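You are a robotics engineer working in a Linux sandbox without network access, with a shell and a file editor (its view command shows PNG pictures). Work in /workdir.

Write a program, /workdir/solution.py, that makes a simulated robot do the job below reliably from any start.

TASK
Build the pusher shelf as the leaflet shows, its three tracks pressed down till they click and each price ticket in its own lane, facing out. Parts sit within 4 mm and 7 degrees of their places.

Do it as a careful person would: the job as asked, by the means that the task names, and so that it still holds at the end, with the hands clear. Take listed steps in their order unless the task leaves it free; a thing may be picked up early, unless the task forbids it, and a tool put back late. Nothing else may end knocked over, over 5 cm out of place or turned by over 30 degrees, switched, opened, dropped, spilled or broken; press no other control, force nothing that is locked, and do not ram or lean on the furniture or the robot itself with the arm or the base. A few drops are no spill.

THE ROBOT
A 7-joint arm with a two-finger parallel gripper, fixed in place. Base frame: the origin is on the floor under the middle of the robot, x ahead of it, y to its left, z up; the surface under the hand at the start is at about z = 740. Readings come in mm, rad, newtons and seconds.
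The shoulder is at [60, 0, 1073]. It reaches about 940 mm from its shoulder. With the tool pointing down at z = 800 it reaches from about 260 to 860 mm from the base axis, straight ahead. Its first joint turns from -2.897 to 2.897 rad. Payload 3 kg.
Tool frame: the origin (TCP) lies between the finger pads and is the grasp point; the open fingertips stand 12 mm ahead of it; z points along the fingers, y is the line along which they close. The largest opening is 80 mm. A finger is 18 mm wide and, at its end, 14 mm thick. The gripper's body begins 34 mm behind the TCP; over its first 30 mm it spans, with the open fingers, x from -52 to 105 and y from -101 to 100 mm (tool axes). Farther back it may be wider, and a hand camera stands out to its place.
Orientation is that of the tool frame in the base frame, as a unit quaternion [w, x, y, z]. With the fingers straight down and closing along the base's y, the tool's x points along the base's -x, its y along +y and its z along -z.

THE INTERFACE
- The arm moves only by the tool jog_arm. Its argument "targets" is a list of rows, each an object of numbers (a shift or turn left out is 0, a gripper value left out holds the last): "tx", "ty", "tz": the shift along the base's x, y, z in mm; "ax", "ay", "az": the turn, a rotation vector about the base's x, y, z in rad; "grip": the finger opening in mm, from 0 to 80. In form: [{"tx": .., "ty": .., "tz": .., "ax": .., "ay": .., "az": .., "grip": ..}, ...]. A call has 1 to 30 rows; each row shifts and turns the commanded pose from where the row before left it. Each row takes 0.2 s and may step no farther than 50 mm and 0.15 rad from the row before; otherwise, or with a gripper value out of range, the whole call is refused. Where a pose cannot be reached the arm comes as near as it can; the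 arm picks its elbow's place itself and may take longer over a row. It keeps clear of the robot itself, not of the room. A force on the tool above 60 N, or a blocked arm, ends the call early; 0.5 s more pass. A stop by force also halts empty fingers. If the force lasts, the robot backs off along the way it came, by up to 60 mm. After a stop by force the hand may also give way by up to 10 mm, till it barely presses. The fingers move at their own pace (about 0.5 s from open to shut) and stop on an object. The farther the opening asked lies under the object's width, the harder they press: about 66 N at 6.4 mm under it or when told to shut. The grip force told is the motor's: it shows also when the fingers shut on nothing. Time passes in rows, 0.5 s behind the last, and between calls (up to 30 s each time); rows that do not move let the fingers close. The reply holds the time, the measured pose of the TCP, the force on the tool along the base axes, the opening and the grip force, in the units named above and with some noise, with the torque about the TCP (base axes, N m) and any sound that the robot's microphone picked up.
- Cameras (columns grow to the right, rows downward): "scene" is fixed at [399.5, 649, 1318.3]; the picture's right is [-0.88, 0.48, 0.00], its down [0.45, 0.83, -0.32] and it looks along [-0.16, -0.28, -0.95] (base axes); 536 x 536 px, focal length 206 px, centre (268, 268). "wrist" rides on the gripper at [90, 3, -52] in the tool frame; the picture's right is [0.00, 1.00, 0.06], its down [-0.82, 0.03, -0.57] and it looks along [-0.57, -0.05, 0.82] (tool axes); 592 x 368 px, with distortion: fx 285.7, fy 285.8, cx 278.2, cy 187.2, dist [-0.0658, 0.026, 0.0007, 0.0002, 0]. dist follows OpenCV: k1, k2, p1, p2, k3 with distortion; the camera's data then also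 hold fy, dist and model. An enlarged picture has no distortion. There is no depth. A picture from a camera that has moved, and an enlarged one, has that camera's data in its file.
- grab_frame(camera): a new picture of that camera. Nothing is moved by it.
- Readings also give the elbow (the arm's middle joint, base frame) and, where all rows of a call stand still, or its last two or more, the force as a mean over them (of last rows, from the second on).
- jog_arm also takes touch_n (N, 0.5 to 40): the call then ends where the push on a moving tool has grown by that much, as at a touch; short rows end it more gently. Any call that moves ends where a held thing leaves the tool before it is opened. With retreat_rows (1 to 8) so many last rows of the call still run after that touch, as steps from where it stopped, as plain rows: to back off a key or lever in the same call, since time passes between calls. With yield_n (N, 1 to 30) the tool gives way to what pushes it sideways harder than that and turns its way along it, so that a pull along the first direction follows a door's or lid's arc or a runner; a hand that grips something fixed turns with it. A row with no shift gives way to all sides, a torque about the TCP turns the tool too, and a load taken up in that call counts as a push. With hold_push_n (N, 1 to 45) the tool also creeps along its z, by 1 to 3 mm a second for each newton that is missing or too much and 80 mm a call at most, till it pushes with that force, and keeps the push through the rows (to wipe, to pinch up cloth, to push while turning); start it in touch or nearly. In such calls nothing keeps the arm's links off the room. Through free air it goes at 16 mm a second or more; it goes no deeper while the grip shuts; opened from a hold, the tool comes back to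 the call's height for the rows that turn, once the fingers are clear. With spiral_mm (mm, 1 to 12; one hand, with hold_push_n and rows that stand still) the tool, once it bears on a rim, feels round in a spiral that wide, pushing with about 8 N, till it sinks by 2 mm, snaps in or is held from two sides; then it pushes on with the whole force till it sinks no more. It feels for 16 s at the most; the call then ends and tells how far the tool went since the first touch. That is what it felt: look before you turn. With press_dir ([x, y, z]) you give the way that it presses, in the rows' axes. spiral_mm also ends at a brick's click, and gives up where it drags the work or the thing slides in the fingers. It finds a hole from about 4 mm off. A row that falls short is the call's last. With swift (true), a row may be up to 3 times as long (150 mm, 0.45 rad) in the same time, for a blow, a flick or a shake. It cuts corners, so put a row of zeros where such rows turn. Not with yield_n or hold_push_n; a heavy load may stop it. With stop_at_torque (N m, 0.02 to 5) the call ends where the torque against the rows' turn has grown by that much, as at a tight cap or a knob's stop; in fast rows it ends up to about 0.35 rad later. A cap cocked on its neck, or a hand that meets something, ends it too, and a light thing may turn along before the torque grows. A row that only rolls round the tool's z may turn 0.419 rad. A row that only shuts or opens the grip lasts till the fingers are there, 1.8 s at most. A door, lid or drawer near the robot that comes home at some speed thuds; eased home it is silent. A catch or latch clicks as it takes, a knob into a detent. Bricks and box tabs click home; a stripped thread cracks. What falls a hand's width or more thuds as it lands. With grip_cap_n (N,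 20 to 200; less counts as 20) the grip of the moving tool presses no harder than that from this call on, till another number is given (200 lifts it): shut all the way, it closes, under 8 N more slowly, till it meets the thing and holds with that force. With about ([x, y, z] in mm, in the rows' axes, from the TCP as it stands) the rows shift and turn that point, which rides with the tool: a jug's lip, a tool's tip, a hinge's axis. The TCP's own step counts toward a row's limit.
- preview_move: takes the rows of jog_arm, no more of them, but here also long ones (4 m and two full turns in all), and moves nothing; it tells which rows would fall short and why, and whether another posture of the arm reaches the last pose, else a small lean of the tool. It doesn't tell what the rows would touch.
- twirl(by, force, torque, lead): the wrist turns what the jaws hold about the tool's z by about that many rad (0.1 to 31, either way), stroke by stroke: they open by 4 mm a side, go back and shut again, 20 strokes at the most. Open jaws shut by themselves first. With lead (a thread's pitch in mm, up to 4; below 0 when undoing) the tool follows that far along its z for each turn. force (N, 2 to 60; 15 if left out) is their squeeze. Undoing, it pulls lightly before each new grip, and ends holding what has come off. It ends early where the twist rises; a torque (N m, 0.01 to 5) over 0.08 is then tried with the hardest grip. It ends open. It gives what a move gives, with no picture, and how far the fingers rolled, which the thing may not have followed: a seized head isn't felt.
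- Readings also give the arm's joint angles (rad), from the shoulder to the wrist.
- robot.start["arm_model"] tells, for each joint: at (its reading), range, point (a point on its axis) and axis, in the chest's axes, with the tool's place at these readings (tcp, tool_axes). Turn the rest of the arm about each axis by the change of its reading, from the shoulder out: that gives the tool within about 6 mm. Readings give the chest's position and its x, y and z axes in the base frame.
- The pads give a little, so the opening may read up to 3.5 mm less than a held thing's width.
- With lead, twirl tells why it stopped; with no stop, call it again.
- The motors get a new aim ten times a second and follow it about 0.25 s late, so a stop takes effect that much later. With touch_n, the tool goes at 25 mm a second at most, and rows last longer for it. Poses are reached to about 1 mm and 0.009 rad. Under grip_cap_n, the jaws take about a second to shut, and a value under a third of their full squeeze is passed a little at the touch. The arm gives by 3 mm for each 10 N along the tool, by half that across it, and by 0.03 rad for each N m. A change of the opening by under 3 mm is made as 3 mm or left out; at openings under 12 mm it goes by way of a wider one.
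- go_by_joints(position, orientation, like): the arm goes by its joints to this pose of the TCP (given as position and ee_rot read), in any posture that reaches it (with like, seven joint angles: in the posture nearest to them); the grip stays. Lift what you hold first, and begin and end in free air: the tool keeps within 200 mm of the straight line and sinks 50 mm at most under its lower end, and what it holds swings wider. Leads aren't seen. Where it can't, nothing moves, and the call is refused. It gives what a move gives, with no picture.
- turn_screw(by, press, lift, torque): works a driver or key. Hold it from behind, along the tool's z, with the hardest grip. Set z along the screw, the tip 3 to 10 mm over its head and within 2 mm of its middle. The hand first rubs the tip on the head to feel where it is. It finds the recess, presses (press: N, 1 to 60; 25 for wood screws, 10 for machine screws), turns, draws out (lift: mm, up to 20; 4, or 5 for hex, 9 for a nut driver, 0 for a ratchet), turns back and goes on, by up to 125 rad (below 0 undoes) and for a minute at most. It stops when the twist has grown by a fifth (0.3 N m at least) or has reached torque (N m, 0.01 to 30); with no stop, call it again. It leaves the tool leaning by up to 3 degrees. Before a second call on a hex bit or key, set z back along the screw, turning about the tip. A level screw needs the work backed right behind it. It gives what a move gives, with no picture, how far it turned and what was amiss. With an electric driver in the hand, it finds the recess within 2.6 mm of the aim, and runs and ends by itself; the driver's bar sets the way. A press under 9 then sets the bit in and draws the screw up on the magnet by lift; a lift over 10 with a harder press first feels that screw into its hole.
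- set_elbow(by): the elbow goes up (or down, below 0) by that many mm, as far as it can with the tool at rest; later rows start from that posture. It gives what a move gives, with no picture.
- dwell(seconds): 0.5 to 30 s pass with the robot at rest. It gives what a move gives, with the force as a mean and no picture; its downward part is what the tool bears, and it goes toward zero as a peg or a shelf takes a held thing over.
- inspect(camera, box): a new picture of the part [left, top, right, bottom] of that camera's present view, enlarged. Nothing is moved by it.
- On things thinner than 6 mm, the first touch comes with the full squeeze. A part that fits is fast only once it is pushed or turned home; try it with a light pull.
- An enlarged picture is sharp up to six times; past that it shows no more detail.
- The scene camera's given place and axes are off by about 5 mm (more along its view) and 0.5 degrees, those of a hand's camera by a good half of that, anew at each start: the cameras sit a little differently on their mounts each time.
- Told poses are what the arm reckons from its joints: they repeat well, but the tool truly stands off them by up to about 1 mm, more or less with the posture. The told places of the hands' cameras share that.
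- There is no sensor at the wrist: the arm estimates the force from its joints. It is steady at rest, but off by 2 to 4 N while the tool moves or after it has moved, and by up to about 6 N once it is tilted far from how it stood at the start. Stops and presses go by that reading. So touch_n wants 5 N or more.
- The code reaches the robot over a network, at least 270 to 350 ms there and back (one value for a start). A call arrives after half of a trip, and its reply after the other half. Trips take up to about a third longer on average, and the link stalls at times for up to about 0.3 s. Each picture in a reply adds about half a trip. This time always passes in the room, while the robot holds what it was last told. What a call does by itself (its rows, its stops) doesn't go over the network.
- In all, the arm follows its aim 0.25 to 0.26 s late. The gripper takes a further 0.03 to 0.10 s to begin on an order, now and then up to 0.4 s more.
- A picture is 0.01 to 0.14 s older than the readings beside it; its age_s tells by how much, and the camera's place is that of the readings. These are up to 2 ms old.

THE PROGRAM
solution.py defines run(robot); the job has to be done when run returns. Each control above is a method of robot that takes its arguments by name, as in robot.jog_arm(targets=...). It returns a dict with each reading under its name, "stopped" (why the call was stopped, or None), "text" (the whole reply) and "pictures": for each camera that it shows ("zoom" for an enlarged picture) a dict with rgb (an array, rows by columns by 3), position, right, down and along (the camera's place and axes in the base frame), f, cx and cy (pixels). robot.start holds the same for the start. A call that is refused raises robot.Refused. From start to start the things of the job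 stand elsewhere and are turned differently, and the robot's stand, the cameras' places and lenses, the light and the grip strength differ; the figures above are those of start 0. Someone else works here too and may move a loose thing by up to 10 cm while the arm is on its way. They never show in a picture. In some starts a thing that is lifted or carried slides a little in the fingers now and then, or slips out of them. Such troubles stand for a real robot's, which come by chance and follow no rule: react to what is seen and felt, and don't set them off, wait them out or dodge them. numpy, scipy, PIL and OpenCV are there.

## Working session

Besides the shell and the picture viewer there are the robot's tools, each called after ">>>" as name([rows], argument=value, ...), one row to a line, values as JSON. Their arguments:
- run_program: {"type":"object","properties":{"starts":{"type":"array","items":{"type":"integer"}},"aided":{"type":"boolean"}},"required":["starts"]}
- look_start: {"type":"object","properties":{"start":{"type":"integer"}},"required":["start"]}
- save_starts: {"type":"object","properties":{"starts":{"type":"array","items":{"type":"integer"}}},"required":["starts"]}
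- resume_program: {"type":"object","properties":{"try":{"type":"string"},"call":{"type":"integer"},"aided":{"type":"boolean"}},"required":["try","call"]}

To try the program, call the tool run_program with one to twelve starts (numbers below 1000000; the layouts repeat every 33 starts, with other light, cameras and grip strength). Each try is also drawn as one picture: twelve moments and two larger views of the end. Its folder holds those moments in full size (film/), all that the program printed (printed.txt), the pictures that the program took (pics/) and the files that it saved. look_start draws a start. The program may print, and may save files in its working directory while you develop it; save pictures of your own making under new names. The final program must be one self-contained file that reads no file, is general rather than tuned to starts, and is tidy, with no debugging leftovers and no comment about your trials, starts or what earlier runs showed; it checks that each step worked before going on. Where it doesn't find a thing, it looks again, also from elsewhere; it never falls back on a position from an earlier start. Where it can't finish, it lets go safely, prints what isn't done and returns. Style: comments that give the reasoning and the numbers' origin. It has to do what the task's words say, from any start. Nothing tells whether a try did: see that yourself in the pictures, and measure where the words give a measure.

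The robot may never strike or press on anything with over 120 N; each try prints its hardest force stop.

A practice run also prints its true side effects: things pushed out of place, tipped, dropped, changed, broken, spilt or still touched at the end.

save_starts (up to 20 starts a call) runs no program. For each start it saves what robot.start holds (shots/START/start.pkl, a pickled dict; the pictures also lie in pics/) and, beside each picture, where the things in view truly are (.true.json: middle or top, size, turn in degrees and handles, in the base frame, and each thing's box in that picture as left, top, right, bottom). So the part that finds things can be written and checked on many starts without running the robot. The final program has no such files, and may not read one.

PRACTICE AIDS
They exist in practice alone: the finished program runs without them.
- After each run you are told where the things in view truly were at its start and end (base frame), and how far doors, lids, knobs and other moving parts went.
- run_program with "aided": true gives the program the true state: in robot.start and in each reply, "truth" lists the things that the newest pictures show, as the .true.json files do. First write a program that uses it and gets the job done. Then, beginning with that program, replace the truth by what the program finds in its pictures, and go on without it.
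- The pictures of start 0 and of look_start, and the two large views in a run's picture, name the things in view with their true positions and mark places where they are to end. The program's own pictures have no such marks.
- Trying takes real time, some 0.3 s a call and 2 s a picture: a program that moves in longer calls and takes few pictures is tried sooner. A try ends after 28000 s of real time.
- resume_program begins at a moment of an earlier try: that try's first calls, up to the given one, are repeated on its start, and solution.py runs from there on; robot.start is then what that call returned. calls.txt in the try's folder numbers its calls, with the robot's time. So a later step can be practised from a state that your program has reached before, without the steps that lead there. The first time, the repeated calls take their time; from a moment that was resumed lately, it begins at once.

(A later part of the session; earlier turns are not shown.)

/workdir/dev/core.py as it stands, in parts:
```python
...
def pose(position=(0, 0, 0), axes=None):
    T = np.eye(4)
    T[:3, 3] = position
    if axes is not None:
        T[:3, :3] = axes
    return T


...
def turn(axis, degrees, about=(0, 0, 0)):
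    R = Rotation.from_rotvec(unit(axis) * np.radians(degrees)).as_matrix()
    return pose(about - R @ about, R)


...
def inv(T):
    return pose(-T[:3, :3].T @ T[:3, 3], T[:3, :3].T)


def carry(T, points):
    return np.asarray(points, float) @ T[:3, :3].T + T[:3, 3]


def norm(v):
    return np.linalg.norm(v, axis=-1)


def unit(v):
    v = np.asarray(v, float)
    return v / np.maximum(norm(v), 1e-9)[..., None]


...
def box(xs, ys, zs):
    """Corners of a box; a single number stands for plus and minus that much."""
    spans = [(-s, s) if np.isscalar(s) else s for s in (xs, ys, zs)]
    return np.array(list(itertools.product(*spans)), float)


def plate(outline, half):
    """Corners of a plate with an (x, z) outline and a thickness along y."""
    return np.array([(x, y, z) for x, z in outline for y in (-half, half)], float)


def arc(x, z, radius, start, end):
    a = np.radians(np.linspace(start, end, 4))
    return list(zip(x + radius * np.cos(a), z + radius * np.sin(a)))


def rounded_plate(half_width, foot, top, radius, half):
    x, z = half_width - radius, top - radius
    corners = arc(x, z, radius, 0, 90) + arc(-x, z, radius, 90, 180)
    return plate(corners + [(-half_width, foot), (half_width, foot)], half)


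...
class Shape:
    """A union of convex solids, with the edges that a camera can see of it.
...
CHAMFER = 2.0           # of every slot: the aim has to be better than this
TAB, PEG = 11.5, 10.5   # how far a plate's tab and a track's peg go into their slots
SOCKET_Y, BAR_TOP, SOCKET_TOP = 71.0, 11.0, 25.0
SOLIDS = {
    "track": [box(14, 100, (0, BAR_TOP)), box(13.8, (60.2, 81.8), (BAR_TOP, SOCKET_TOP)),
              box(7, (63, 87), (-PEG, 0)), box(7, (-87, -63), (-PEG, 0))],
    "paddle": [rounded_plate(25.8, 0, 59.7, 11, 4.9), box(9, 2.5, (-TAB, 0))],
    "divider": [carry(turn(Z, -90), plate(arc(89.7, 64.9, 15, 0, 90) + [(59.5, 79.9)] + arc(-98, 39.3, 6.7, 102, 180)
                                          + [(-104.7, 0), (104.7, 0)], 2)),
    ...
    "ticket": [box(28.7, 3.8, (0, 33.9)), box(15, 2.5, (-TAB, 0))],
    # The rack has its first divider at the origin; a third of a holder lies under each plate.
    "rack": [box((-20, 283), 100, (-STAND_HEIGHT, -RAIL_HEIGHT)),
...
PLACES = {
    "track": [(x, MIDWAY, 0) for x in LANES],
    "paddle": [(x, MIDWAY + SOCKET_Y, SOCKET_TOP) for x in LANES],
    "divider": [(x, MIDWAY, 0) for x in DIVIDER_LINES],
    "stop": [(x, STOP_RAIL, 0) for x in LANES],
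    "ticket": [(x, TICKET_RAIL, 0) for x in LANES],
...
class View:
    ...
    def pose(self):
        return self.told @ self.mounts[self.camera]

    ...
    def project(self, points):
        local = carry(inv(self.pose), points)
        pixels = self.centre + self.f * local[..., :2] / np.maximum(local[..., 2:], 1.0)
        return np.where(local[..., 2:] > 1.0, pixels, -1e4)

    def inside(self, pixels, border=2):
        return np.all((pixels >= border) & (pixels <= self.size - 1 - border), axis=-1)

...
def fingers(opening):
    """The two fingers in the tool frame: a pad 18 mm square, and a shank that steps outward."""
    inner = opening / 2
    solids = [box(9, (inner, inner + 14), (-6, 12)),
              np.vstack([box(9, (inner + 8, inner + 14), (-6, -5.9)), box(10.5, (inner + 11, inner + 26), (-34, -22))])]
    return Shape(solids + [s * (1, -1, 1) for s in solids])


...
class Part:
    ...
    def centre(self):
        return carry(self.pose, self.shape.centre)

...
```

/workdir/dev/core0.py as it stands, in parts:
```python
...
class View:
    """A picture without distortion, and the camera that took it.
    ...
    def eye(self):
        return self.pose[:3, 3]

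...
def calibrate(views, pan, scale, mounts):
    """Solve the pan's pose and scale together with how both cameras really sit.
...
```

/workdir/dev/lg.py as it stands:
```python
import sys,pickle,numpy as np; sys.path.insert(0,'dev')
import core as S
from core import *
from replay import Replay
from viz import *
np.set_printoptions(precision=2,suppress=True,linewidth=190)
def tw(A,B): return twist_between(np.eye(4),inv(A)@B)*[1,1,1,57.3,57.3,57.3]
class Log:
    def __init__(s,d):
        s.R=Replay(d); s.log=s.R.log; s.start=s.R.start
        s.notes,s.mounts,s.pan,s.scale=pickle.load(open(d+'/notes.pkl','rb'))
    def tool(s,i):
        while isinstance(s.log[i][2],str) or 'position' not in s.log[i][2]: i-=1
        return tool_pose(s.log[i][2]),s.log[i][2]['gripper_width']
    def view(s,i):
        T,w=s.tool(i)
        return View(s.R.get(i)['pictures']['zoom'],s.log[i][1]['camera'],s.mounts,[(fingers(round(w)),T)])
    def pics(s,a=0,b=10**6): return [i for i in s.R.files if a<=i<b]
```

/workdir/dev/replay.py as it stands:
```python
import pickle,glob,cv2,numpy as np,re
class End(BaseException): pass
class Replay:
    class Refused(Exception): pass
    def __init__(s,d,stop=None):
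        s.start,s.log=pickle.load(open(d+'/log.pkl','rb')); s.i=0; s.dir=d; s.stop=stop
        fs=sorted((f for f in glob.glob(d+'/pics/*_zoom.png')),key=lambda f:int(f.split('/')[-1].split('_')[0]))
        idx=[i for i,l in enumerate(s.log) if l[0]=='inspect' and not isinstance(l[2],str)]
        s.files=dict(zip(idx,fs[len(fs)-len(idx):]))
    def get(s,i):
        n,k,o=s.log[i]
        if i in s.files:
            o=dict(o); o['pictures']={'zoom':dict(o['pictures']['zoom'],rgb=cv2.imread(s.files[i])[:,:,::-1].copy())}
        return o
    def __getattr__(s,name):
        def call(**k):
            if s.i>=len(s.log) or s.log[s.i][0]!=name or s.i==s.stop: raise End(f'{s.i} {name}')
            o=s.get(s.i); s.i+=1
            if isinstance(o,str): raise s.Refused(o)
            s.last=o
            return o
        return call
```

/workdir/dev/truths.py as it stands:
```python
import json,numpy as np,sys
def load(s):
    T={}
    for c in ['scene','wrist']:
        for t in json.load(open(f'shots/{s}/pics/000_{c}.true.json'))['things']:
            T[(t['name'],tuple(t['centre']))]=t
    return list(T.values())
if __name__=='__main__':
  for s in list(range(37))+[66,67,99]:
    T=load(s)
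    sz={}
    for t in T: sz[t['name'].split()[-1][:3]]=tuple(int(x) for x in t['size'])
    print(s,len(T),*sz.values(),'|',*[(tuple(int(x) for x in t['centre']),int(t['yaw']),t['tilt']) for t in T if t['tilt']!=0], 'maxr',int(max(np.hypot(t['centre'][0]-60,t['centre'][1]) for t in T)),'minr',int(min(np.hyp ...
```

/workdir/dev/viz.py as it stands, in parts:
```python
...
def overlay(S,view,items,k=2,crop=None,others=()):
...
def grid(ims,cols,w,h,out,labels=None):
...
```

View /tmp/a.png

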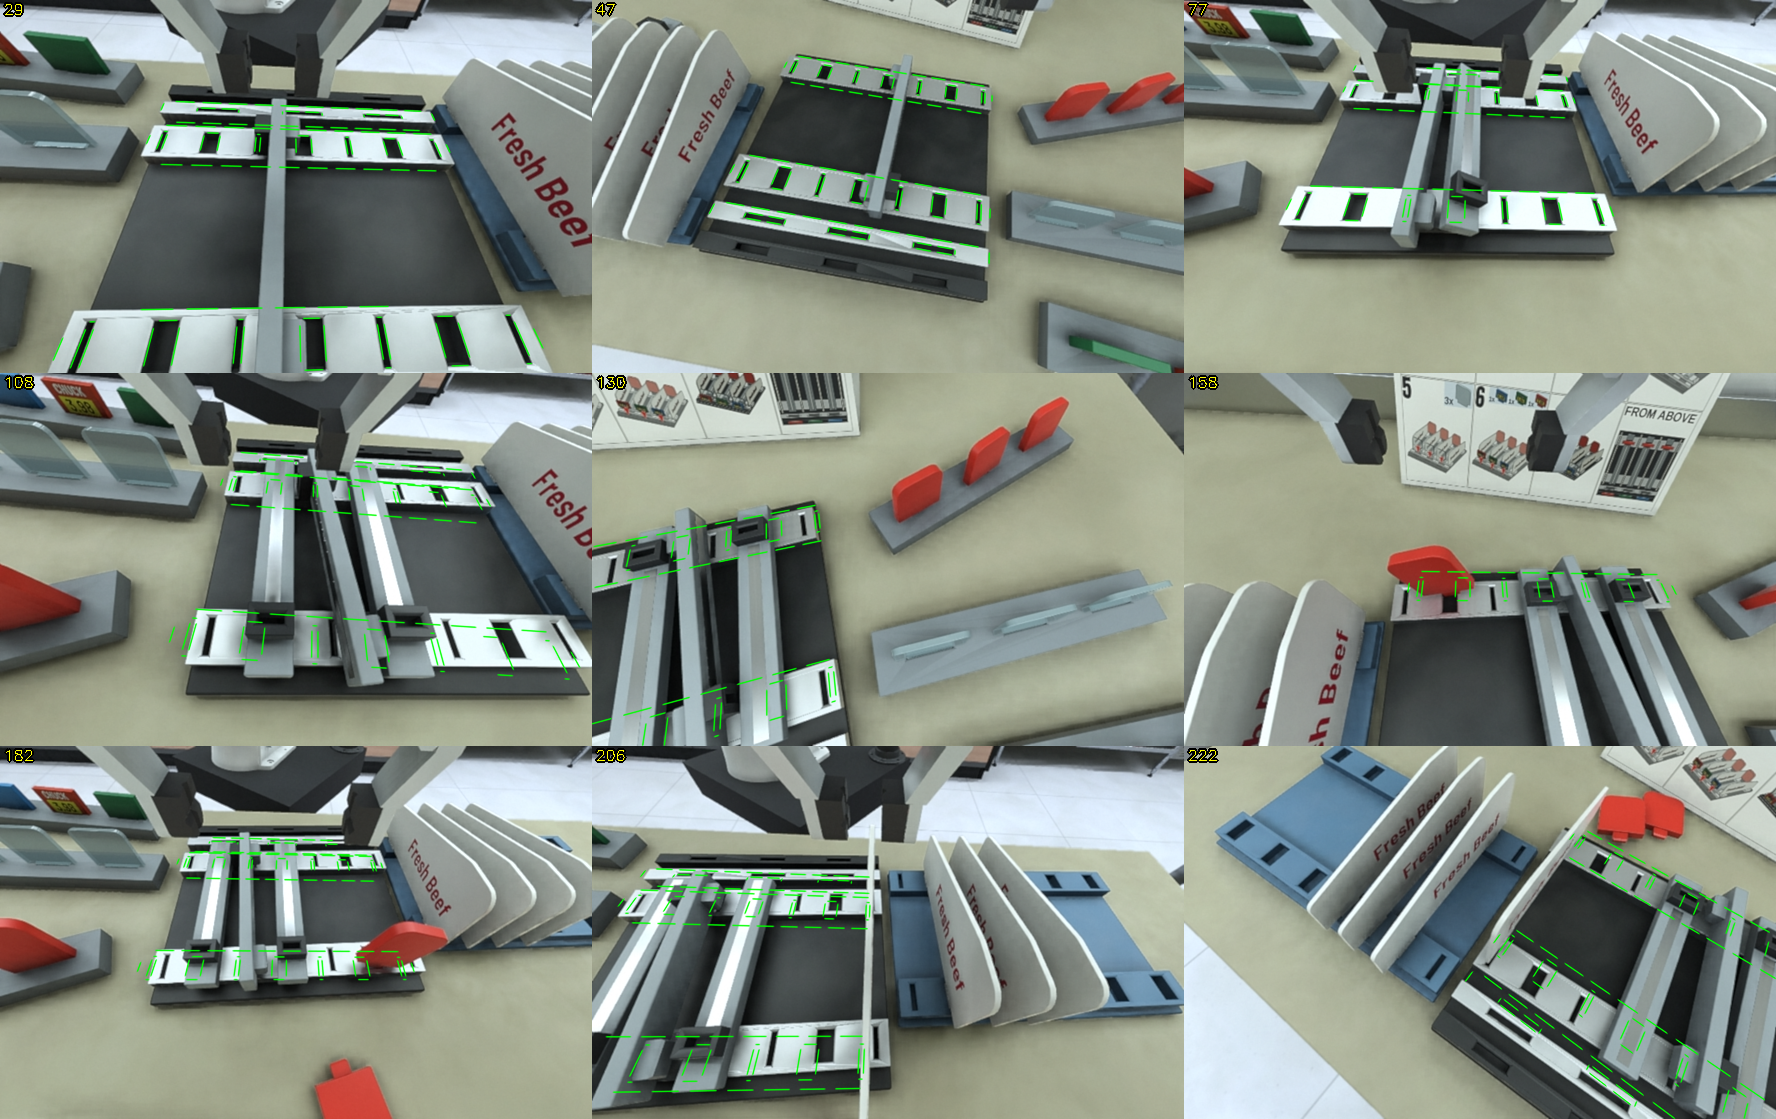

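```bash
cd /workdir && python - <<'E'
import sys; sys.path.insert(0,'dev')
from lg import *
import truths,collections
R=collections.defaultdict(list)
for s in range(33):
    T=truths.load(s); sz={t['name'].split()[-1]:np.array(t['size']) for t in T if t['tilt']==0}
    if len(sz)<5: continue
    k=(sz['divider'][1]+sz['track'][1])/410
    f=[t['foot_top_z'][0] for t in T if 'divider' in t['name']][0]
    for t in T:
        if t['tilt']==0: R[t['name'].split()[-1]].append(np.r_[t['size'],np.array(t['foot_top_z'])-f]/k)
for n,v in R.items(): print(n,np.mean(v,0),np.std(v,0))
R=collections.defaultdict(list); W=collections.defaultdict(list)
for s in (0,2,3,7,9,12,16):
    L=Log(f'runs/010_start{s}'); T=L.log[-1][2]['truth']
    k=np.mean([t['size'][1]/210 for t in T if 'divider' in t['name'] and t['tilt']==0])
    rows=[]
    for t in T:
        n=t['name'].split()[-1]
        if t['tilt']==0 and n in PLACES:
            p=carry(inv(L.pan),t['centre'])/k; c=Shape(SOLIDS[n]).centre
            d=min((p-c-np.array(q) for q in PLACES[n]),key=norm)
            if norm(d)<6: rows.append((n,np.r_[d,(np.array(t['foot_top_z'])-L.pan[2,3])/k]))
    z=np.mean([r[2] for n,r in rows if n=='divider']); print(s,'dz',z,'scale',L.scale/k)
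    for n,r in rows: R[n].append(r-[0,0,z,z,z])
    for N in L.notes:
        if 'i1' in N and L.log[N['i1']-1][2]['gripper_width']>0: W[N['kind'],round(N['w']/L.scale,1)].append(L.log[N['i1']-1][2]['gripper_width']/k)
for n,v in R.items(): print(n,len(v),np.mean(v,0),np.std(v,0))
for n,v in W.items(): print(n,np.median(v),np.std(v))
print([t for l in Log('runs/010_start12').log if l[0]=='inspect' for t in l[2]['truth'] if 'pan' in t['name']][:1])
E
```

```text
divider [  4.   210.01  91.56   0.    91.43] [0.19 0.2  0.27 0.   0.38]
paddle [52.02  9.95 71.52  0.39 71.94] [0.28 0.31 0.31 0.49 0.39]
stop [60.01  5.   61.56  0.39 61.99] [0.33 0.24 0.25 0.49 0.44]
ticket [58.02  8.02 45.52  0.39 45.95] [0.33 0.33 0.26 0.49 0.48]
track [ 28.03 199.99  35.5   -0.03  35.4 ] [0.31 0.2  0.3  0.17 0.44]
0 dz 0.8750225624897539 scale 1.0021425261957764
2 dz 0.06767511522271974 scale 1.001187893575255
3 dz -0.03169432117677218 scale 1.0020647370109264
7 dz 3.071534925851225 scale 1.0021298803255099
9 dz 1.5246130193111114 scale 1.0001534116175868
12 dz -1.0981800734590053 scale 1.002961193521232
16 dz 0.040301615441890704 scale 1.0044451116077482
divider 22 [ -0.03   0.19   0.   -11.39  79.99] [0.4  0.54 0.   0.28 0.52]
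paddle 13 [-0.13 -0.86 -0.82 12.53 83.95] [0.49 0.47 0.23 0.27 0.33]
stop 21 [ -0.06   0.17  -0.01 -11.41  49.84] [0.5  0.47 0.37 0.25 0.35]
ticket 20 [ -0.26  -0.01   0.06 -11.42  33.91] [0.54 0.47 0.39 0.26 0.44]
track 13 [ -0.2    0.06  -0.96 -11.37  23.92] [0.33 0.44 0.51 0.22 0.29]
('track', np.float64(11.0)) 11.921207948062168 0.05164273067086445
('track', np.float64(21.6)) 19.094772505059233 0.2557332744255661
('paddle', np.float64(51.6)) 51.81308411214953 0.2744673056827137
('divider', np.float64(4.0)) 4.106666666666667 0.24604384923113598
('stop', np.float64(59.8)) 59.674208144796374 0.26177137647001336
('stop', np.float64(4.8)) 4.11764705882353 0.3659280511923572
('ticket', np.float64(57.4)) 57.927536231884055 0.35509012888223895
('track', np.float64(27.6)) 27.77102803738318 0.0
('track', np.float64(28.0)) 27.439999999999998 0.22978642327036475
[]
```

```bash
cd /workdir && python - <<'E'
import sys; sys.path.insert(0,'dev')
from lg import *
ims=[];lab=[]
for s in (0,9,3):
    L=Log(f'runs/010_start{s}')
    for N in [N for N in L.notes if N['kind']=='track'][:4 if s==0 else 1]:
        sh=Shape(SOLIDS['track'],L.scale)
        for i in L.pics(N['i0'])[:2]:
            ims.append(overlay(S,L.view(i),[(sh,N['pick'])],3,crop=30)); lab.append((s,i,round(float(N['q']),2)))
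grid(ims,4,480,400,'/tmp/a.png',lab)
E
```

```text
(no output)
```

View /tmp/a.png

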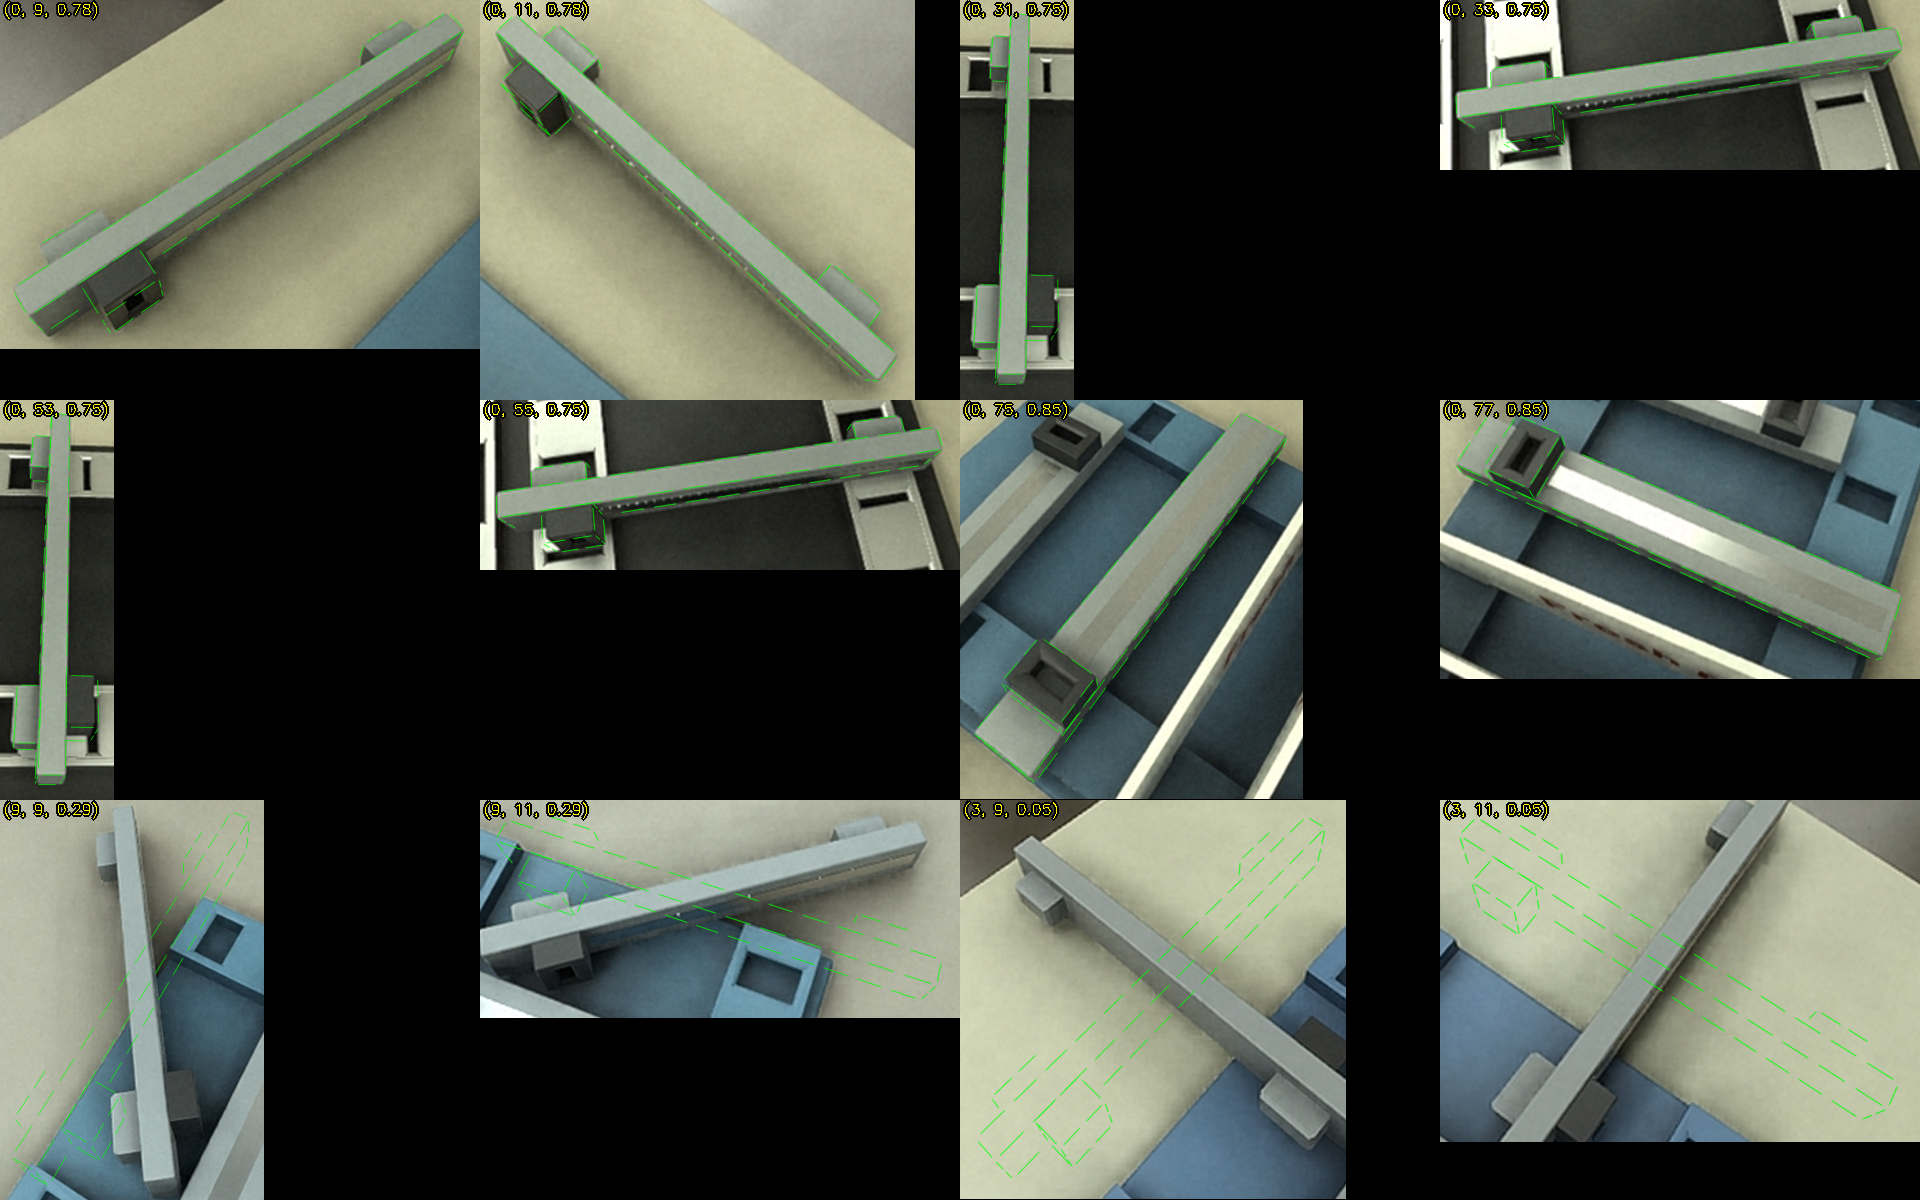

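```bash
cd /workdir && python - <<'E'
s=open('src/b_models.py').read()
a=s.index('TAB, PEG'); b=s.index('    # The rack has')
s=s[:a]+'''TAB = 11.5              # how far a tab or peg goes into its slot
SOCKET_Y, BAR_TOP, SOCKET_TOP = 70.0, 12.0, 24.0

SOLIDS = {
    "track": [box(14, 100, (0, BAR_TOP)), box(14, (60.4, 79.6), (BAR_TOP, SOCKET_TOP)),
              box(7, (63, 87), (-TAB, 0)), box(7, (-87, -63), (-TAB, 0))],
    "paddle": [rounded_plate(26, 0, 60, 11, 5), box(9, 2.5, (-TAB, 0))],
    "divider": [carry(turn(Z, -90), plate(arc(90, 65, 15, 0, 90) + [(59.5, 80)] + arc(-98, 39.1, 7, 102, 180)
                                          + [(-105, 0), (105, 0)], 2)),
                box(2, (63, 87), (-TAB, 0)), box(2, (-87, -63), (-TAB, 0))],
    "stop": [rounded_plate(30, 0, 50, 7.5, 2.5), box(20, 2.5, (-TAB, 0))],
    "ticket": [box(29, 4, (0, 34)), box(15, 2.5, (-TAB, 0))],
'''+s[b:]
open('src/b_models.py','w').write(s)
E
sed -i 's/PEG/TAB/g' src/f_plan.py; cat src/[a-f]_*.py > dev/core.py; python - <<'E'
import sys; sys.path.insert(0,'dev')
from lg import *
ims=[];lab=[]
for s,kind,n in ((0,'divider',0),(26,'divider',2),(7,'paddle',0),(9,'stop',0),(3,'stop',0),(12,'ticket',1),(16,'track',0),(2,'divider',2)):
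    L=Log(f'runs/010_start{s}'); N=[N for N in L.notes if N['kind']==kind and 'i2' in N][n]
    sh=Shape(SOLIDS[kind],L.scale)
    for i in (N['i2'],N['i2']+1):
        ims.append(overlay(S,L.view(i),[(sh,L.tool(i)[0]@N['held'])],1)); lab.append((s,i))
grid(ims,4,480,340,'/tmp/a.png',lab)
E
```

```text
(no output)
```

View /tmp/a.png

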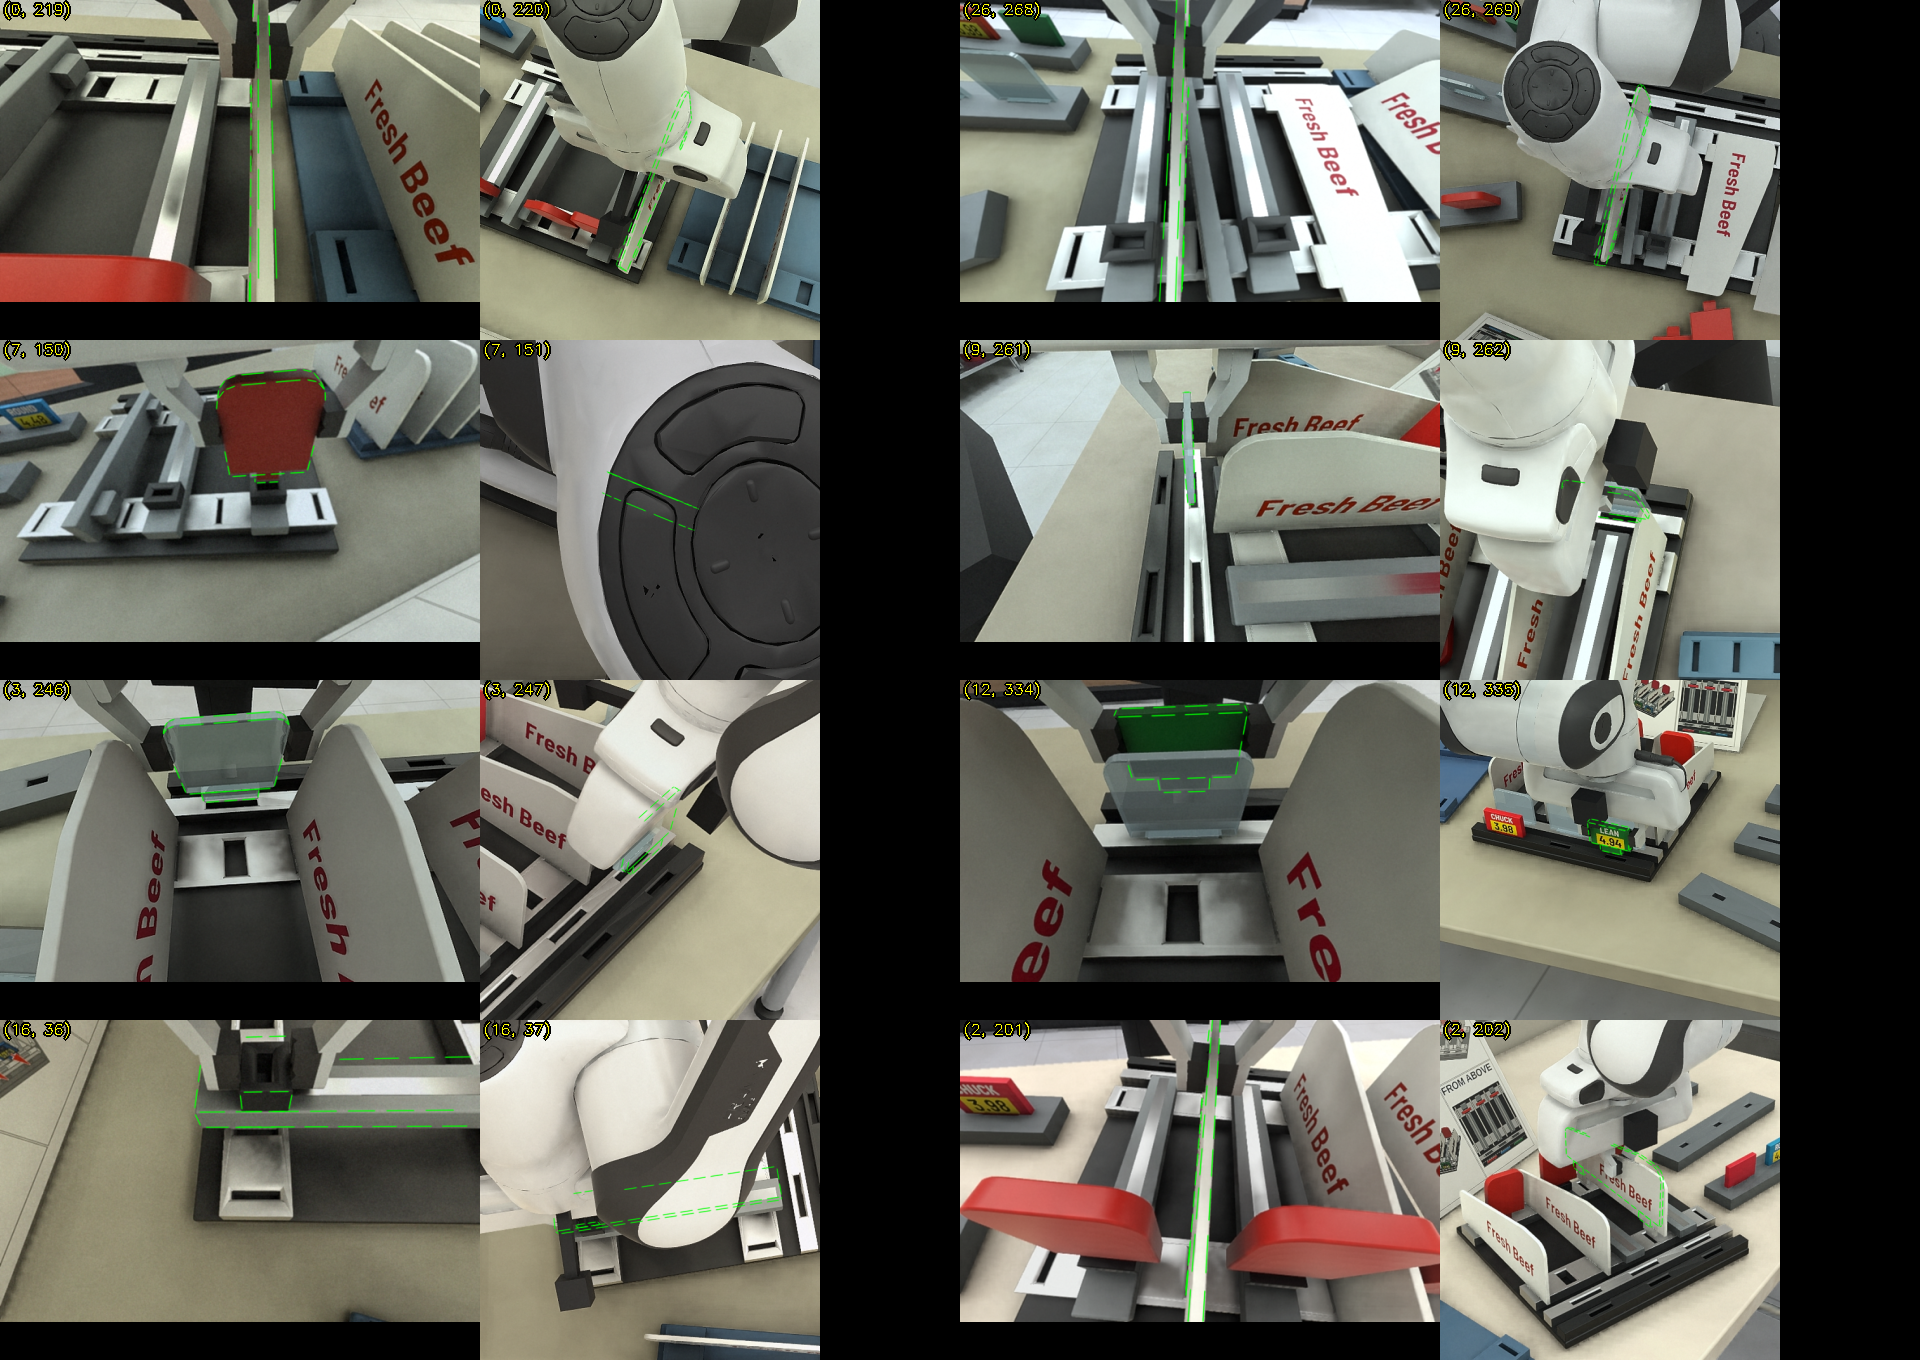

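```bash
cd /workdir && cat dev/collect.py && cat > dev/prep.py <<'E'
import sys; sys.path.insert(0,'dev')
from lg import *
import core0,truths
def raw(v): return dict(pic=dict(rgb=v.rgb.astype('u1'),f=v.f,cx=v.centre[0]+.5,cy=v.centre[1]+.5,position=v.told[:3,3],right=v.told[:3,0],down=v.told[:3,1],along=v.told[:3,2]),camera=v.camera,tool=v.screens[0][1] if v.screens else None)
for s in (2,3,7,9,12,15,16,25,26,27,28,29):
    D=pickle.load(open(f'dev/data{s}.pkl','rb'))
    R={k:[raw(v) for v in (D[k] if isinstance(D[k],list) else [D[k]]) if v] for k in ('views','leaf','sv','sc','first')}
    m={'wrist':np.eye(4),'scene':np.eye(4)}
    mk=lambda r:View(r['pic'],r['camera'],m,[(fingers(80),r['tool'])] if r['tool'] is not None else [])
    pan,scale=calibrate([mk(r) for r in R['views']+[R['sv'][0],R['sv'][3]]],D['pan'],D['scale'],m)
    T=truths.load(s); k=np.mean([t['size'][1]/210 for t in T if 'divider' in t['name']]); f=np.mean([t['foot_top_z'][0] for t in T if 'divider' in t['name']])
    print(s,len(R['views']),len(R['sv']),round(scale/k,4),'dz',round(f+(11.4-20.3+24.4)*k-pan[2,3],1),m['wrist'][:3,3])
    pickle.dump(dict(R,mounts=m,pan=pan,scale=scale),open(f'dev/raw{s}.pkl','wb'))
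E
python dev/prep.py; cat >> dev/lg.py <<'E'
class Data:
    def __init__(s,n):
        import truths
        D=pickle.load(open(f'dev/raw{n}.pkl','rb')); s.mounts,s.pan,s.scale=D['mounts'],D['pan'],D['scale']; s.truth=truths.load(n)
        for k in ('views','leaf','sv','sc','first'): setattr(s,k,[View(r['pic'],r['camera'],s.mounts,[(fingers(80),r['tool'])] if r['tool'] is not None else []) for r in D[k]])
STARTS=(2,3,7,9,12,15,16,25,26,27,28,29)
E
python - <<'E'
import sys; sys.path.insert(0,'dev')
from lg import *
grid([overlay(S,Data(s).leaf[0],[],1) for s in STARTS],3,592,373,'/tmp/a.png',STARTS)
E
```

```text
def look(arm, target, distance, yaw, tilt, points=None):
    out = unit((target - arm.shoulder) * (1, 1, 0))
    for lean in (0, 8, 16, 24, 32, 40):
        T = turn(np.cross(out, Z), lean, target) @ arm.viewpoint(target, distance, heading(out) + yaw, tilt)
        q = arm.kinematics.solve(T)
        if q is not None:
            try: arm.swing(T, q)
            except arm.robot.Refused as e:
                print('refused', q.round(2), e); continue
            if arm.reply['stopped'] or abs(arm.joints-q).max()>.15: print(arm.reply['stopped'], q.round(2), arm.joints)
            return arm.picture('wrist', points)
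def collect(robot):
    arm = Arm(robot)
    _, pan, scale = guess_pan(arm.first_view, 765)
    c = pan[:3, 3]
    corners = carry(pan, box(170, 170, (0, 0)))
    views = [look(arm, c, 400, yaw, tilt, corners) for yaw, tilt in ((0, 20), (-90, 0), (0, -15), (90, 0), (170, 15))]
    out = unit((c - arm.shoulder) * (1, 1, 0))
    leaf = look(arm, c + 330 * out + 100 * Z, 480, 0, -30)
    sv = []; sc = []
    for da, dr, yaw, dist in ((-20, 60, 0, 480), (-30, 0, -90, 450), (-42, 20, 0, 480), (22, 60, 0, 480), (28, 60, 90, 450), (45, 140, 0, 480), (50, 140, 90, 450)):
        sv.append(look(arm, carry(turn(Z, da, arm.shoulder), c + dr * out), dist, yaw, 15))
        if da in (-42, 50):
            sc.append(arm.picture('scene', carry(turn(Z, -np.sign(da) * 35, arm.shoulder), c + 80 * out) + box(230, 230, (0, 0))))
            views.append(arm.picture('scene', corners))
    return arm, pan, scale, views, leaf, sv, sc
def run(robot): collect(robot)
2 7 7 1.0002 dz -0.3 [ 0.97 -1.63 -0.74]
3 7 7 1.0028 dz -0.2 [-1.85 -2.58 -0.  ]
7 6 7 1.0018 dz 0.3 [ 3.61  1.4  -7.33]
9 6 7 0.999 dz 0.5 [-6.52 -0.25 -1.05]
12 7 7 1.0034 dz -0.5 [-1.45 -3.11  0.05]
15 6 7 1.0031 dz -0.9 [-4.65 -2.46  2.19]
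16 6 7 1.0008 dz -0.6 [-0.44  1.46  1.33]
25 7 7 1.002 dz -0.3 [ 0.22 -2.93  5.06]
26 6 7 1.0022 dz 0.8 [-1.35 -0.01  2.15]
27 7 7 0.999 dz -1.6 [-2.6   1.62 -3.27]
28 7 7 0.9979 dz -0.1 [-2.99  0.64 -2.72]
29 7 7 1.0042 dz -0.2 [-0.32  0.46  0.81]
```

View /tmp/a.png

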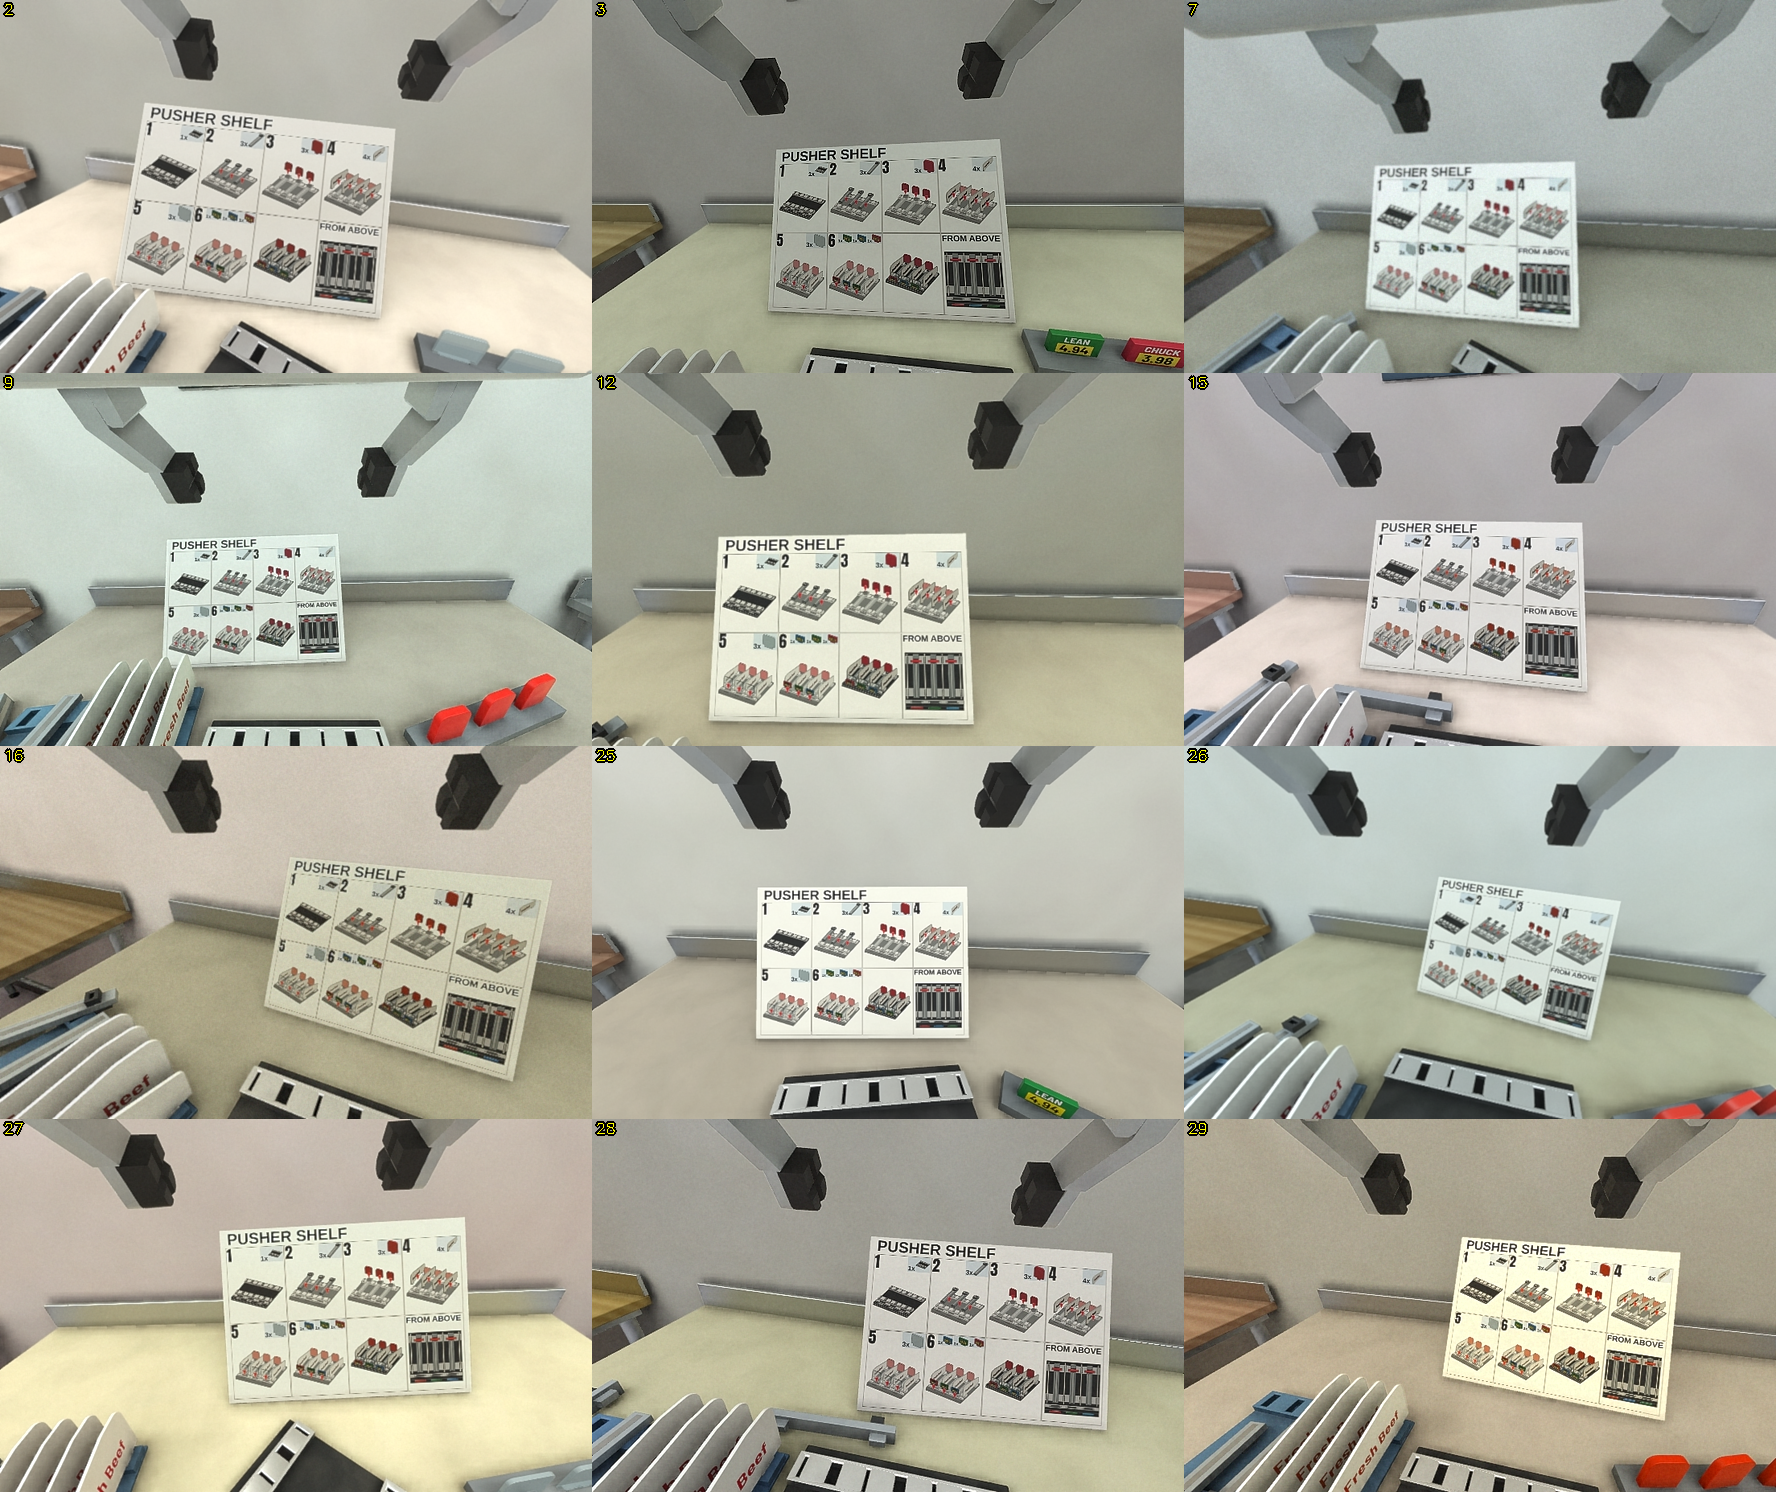

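```bash
cd /workdir && cat > dev/lines.py <<'E'
from lg import *
BINS=12
def responses(view):
    if hasattr(view,'_r'): return view._r
    gx,gy=(cv2.Sobel(view.log,cv2.CV_32F,*o,scale=.25) for o in ((1,0),(0,1)))
    xx,yy,xy=(cv2.GaussianBlur((a*b).mean(2),(0,0),.7) for a,b in ((gx,gx),(gy,gy),(gx,gy)))
    power=np.hypot(xx-yy,2*xy); ang=.5*np.arctan2(2*xy,xx-yy)+np.pi/2
    faint=max(.02**2,6*np.percentile(power,30))
    st=power/(power+faint)
    r=[st*np.maximum(np.cos(2*(ang-k*np.pi/BINS)),0)**4 for k in range(BINS)]
    view._r=np.array(r,np.float32); return view._r
def respond(view,mid,along,maps=None):
    maps=responses(view) if maps is None else maps
    p=view.project(mid); d=view.project(mid+along)-p
    k=np.rint(np.arctan2(d[...,1],d[...,0])*BINS/np.pi).astype(int)%BINS
    ok=view.inside(p); q=np.where(ok[...,None],np.rint(p),0).astype(int)
    return maps[k,q[...,1],q[...,0]]*ok,ok
def segs(view):
    if hasattr(view,'_s'): return view._s
    f=cv2.createLineSegmentDetector(cv2.LSD_REFINE_STD,1.0,.6,.9)
    out=[]
    l=view.log
    for ch in (l.mean(2)-3.2,l[...,0]-l[...,2]+1.2):
        s=f.detect(np.clip(105*ch,0,255).astype('u1'))[0]
        if s is not None: out.append(s.reshape(-1,2,2))
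    s=np.vstack(out); view._s=s[norm(s[:,0]-s[:,1])>11]; return view._s
def rays(view,px): return np.concatenate([(px-view.centre)/view.f,np.ones(px.shape[:-1]+(1,))],-1)@view.pose[:3,:3].T
def lines3(views,low,high):
    out=[]
    for a,b in itertools.combinations(views,2):
        ra,rb=rays(a,segs(a)),rays(b,segs(b)); base=b.eye-a.eye
        if norm(base)<40: continue
        na,nb=unit(np.cross(ra[:,0],ra[:,1])),unit(np.cross(rb[:,0],rb[:,1]))
        with np.errstate(all='ignore'):
            ta=(nb@base)[None,:,None]/np.einsum('iek,jk->ije',ra,nb); tb=-(na@base)[:,None,None]/np.einsum('jek,ik->ije',rb,na)
        za=a.eye[2]+ta*ra[:,None,:,2]
        ok=(abs(na@nb.T)<.985)&(ta.min(2)>0)&(tb.min(2)>0)&(za.max(2)>low)&(za.min(2)<high)
        i,j=np.nonzero(ok); P=a.eye+ta[i,j][...,None]*ra[i]; Q=b.eye+tb[i,j][...,None]*rb[j]
        d=unit(P[:,1]-P[:,0]); L=norm(P[:,1]-P[:,0]); t=np.sort(np.sum((Q-P[:,:1])*d[:,None],2),1)
        lo,hi=np.maximum(t[:,0],0),np.minimum(t[:,1],L)
        E=P[:,:1]+np.c_[lo,hi][...,None]*d[:,None]
        ok=(hi-lo>18)&(hi-lo>.4*np.maximum(L,t[:,1]-t[:,0]))&(E[...,2].min(1)>low)&(E[...,2].max(1)<high)
        out.append(E[ok])
    E=np.vstack(out); pts=np.linspace(E[:,0],E[:,1],9,axis=1)[:,1:-1]; d=unit(E[:,1]-E[:,0])[:,None]
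    r,ok=zip(*[respond(v,pts,d) for v in views]); r=np.mean(r,2); ok=np.mean(ok,2)
    sup=(r-.35*ok).sum(0)
    return E,sup,ok.sum(0)
if __name__=='__main__':
    import time
    ims=[]
    for s in (2,7,26,16):
        D=Data(s); t=time.time(); tab=D.pan[2,3]-24.4*D.scale
        E,sup,n=lines3(D.sv,tab-3,tab+125); print(s,[len(segs(v)) for v in D.sv],len(E),(sup>1.1).sum(),time.time()-t)
        im=np.zeros((560,960,3),'u1'); P=carry(inv(D.pan),E)
        for e,q in zip(P,sup):
            if q>1.1: cv2.line(im,*[(int(480+.75*p[0]),int(230-.75*p[1])) for p in e],cv2.applyColorMap(np.uint8([[np.clip((e[:,2].mean()+28)*2.2+20,0,255)]]),cv2.COLORMAP_TURBO)[0,0].tolist(),1)
        ims.append(im)
    grid(ims,2,960,560,'/tmp/a.png')
E
python dev/lines.py
```

```text
2 [437, 319, 361, 470, 351, 409, 270] 3307 2325 1.3503766059875488
7 [492, 287, 373, 465, 369, 358, 282] 3068 2193 1.303865671157837
26 [450, 394, 456, 499, 397, 386, 403] 5168 4022 1.4410970211029053
16 [511, 430, 433, 474, 393, 321, 312] 4860 3687 1.4965927600860596
```

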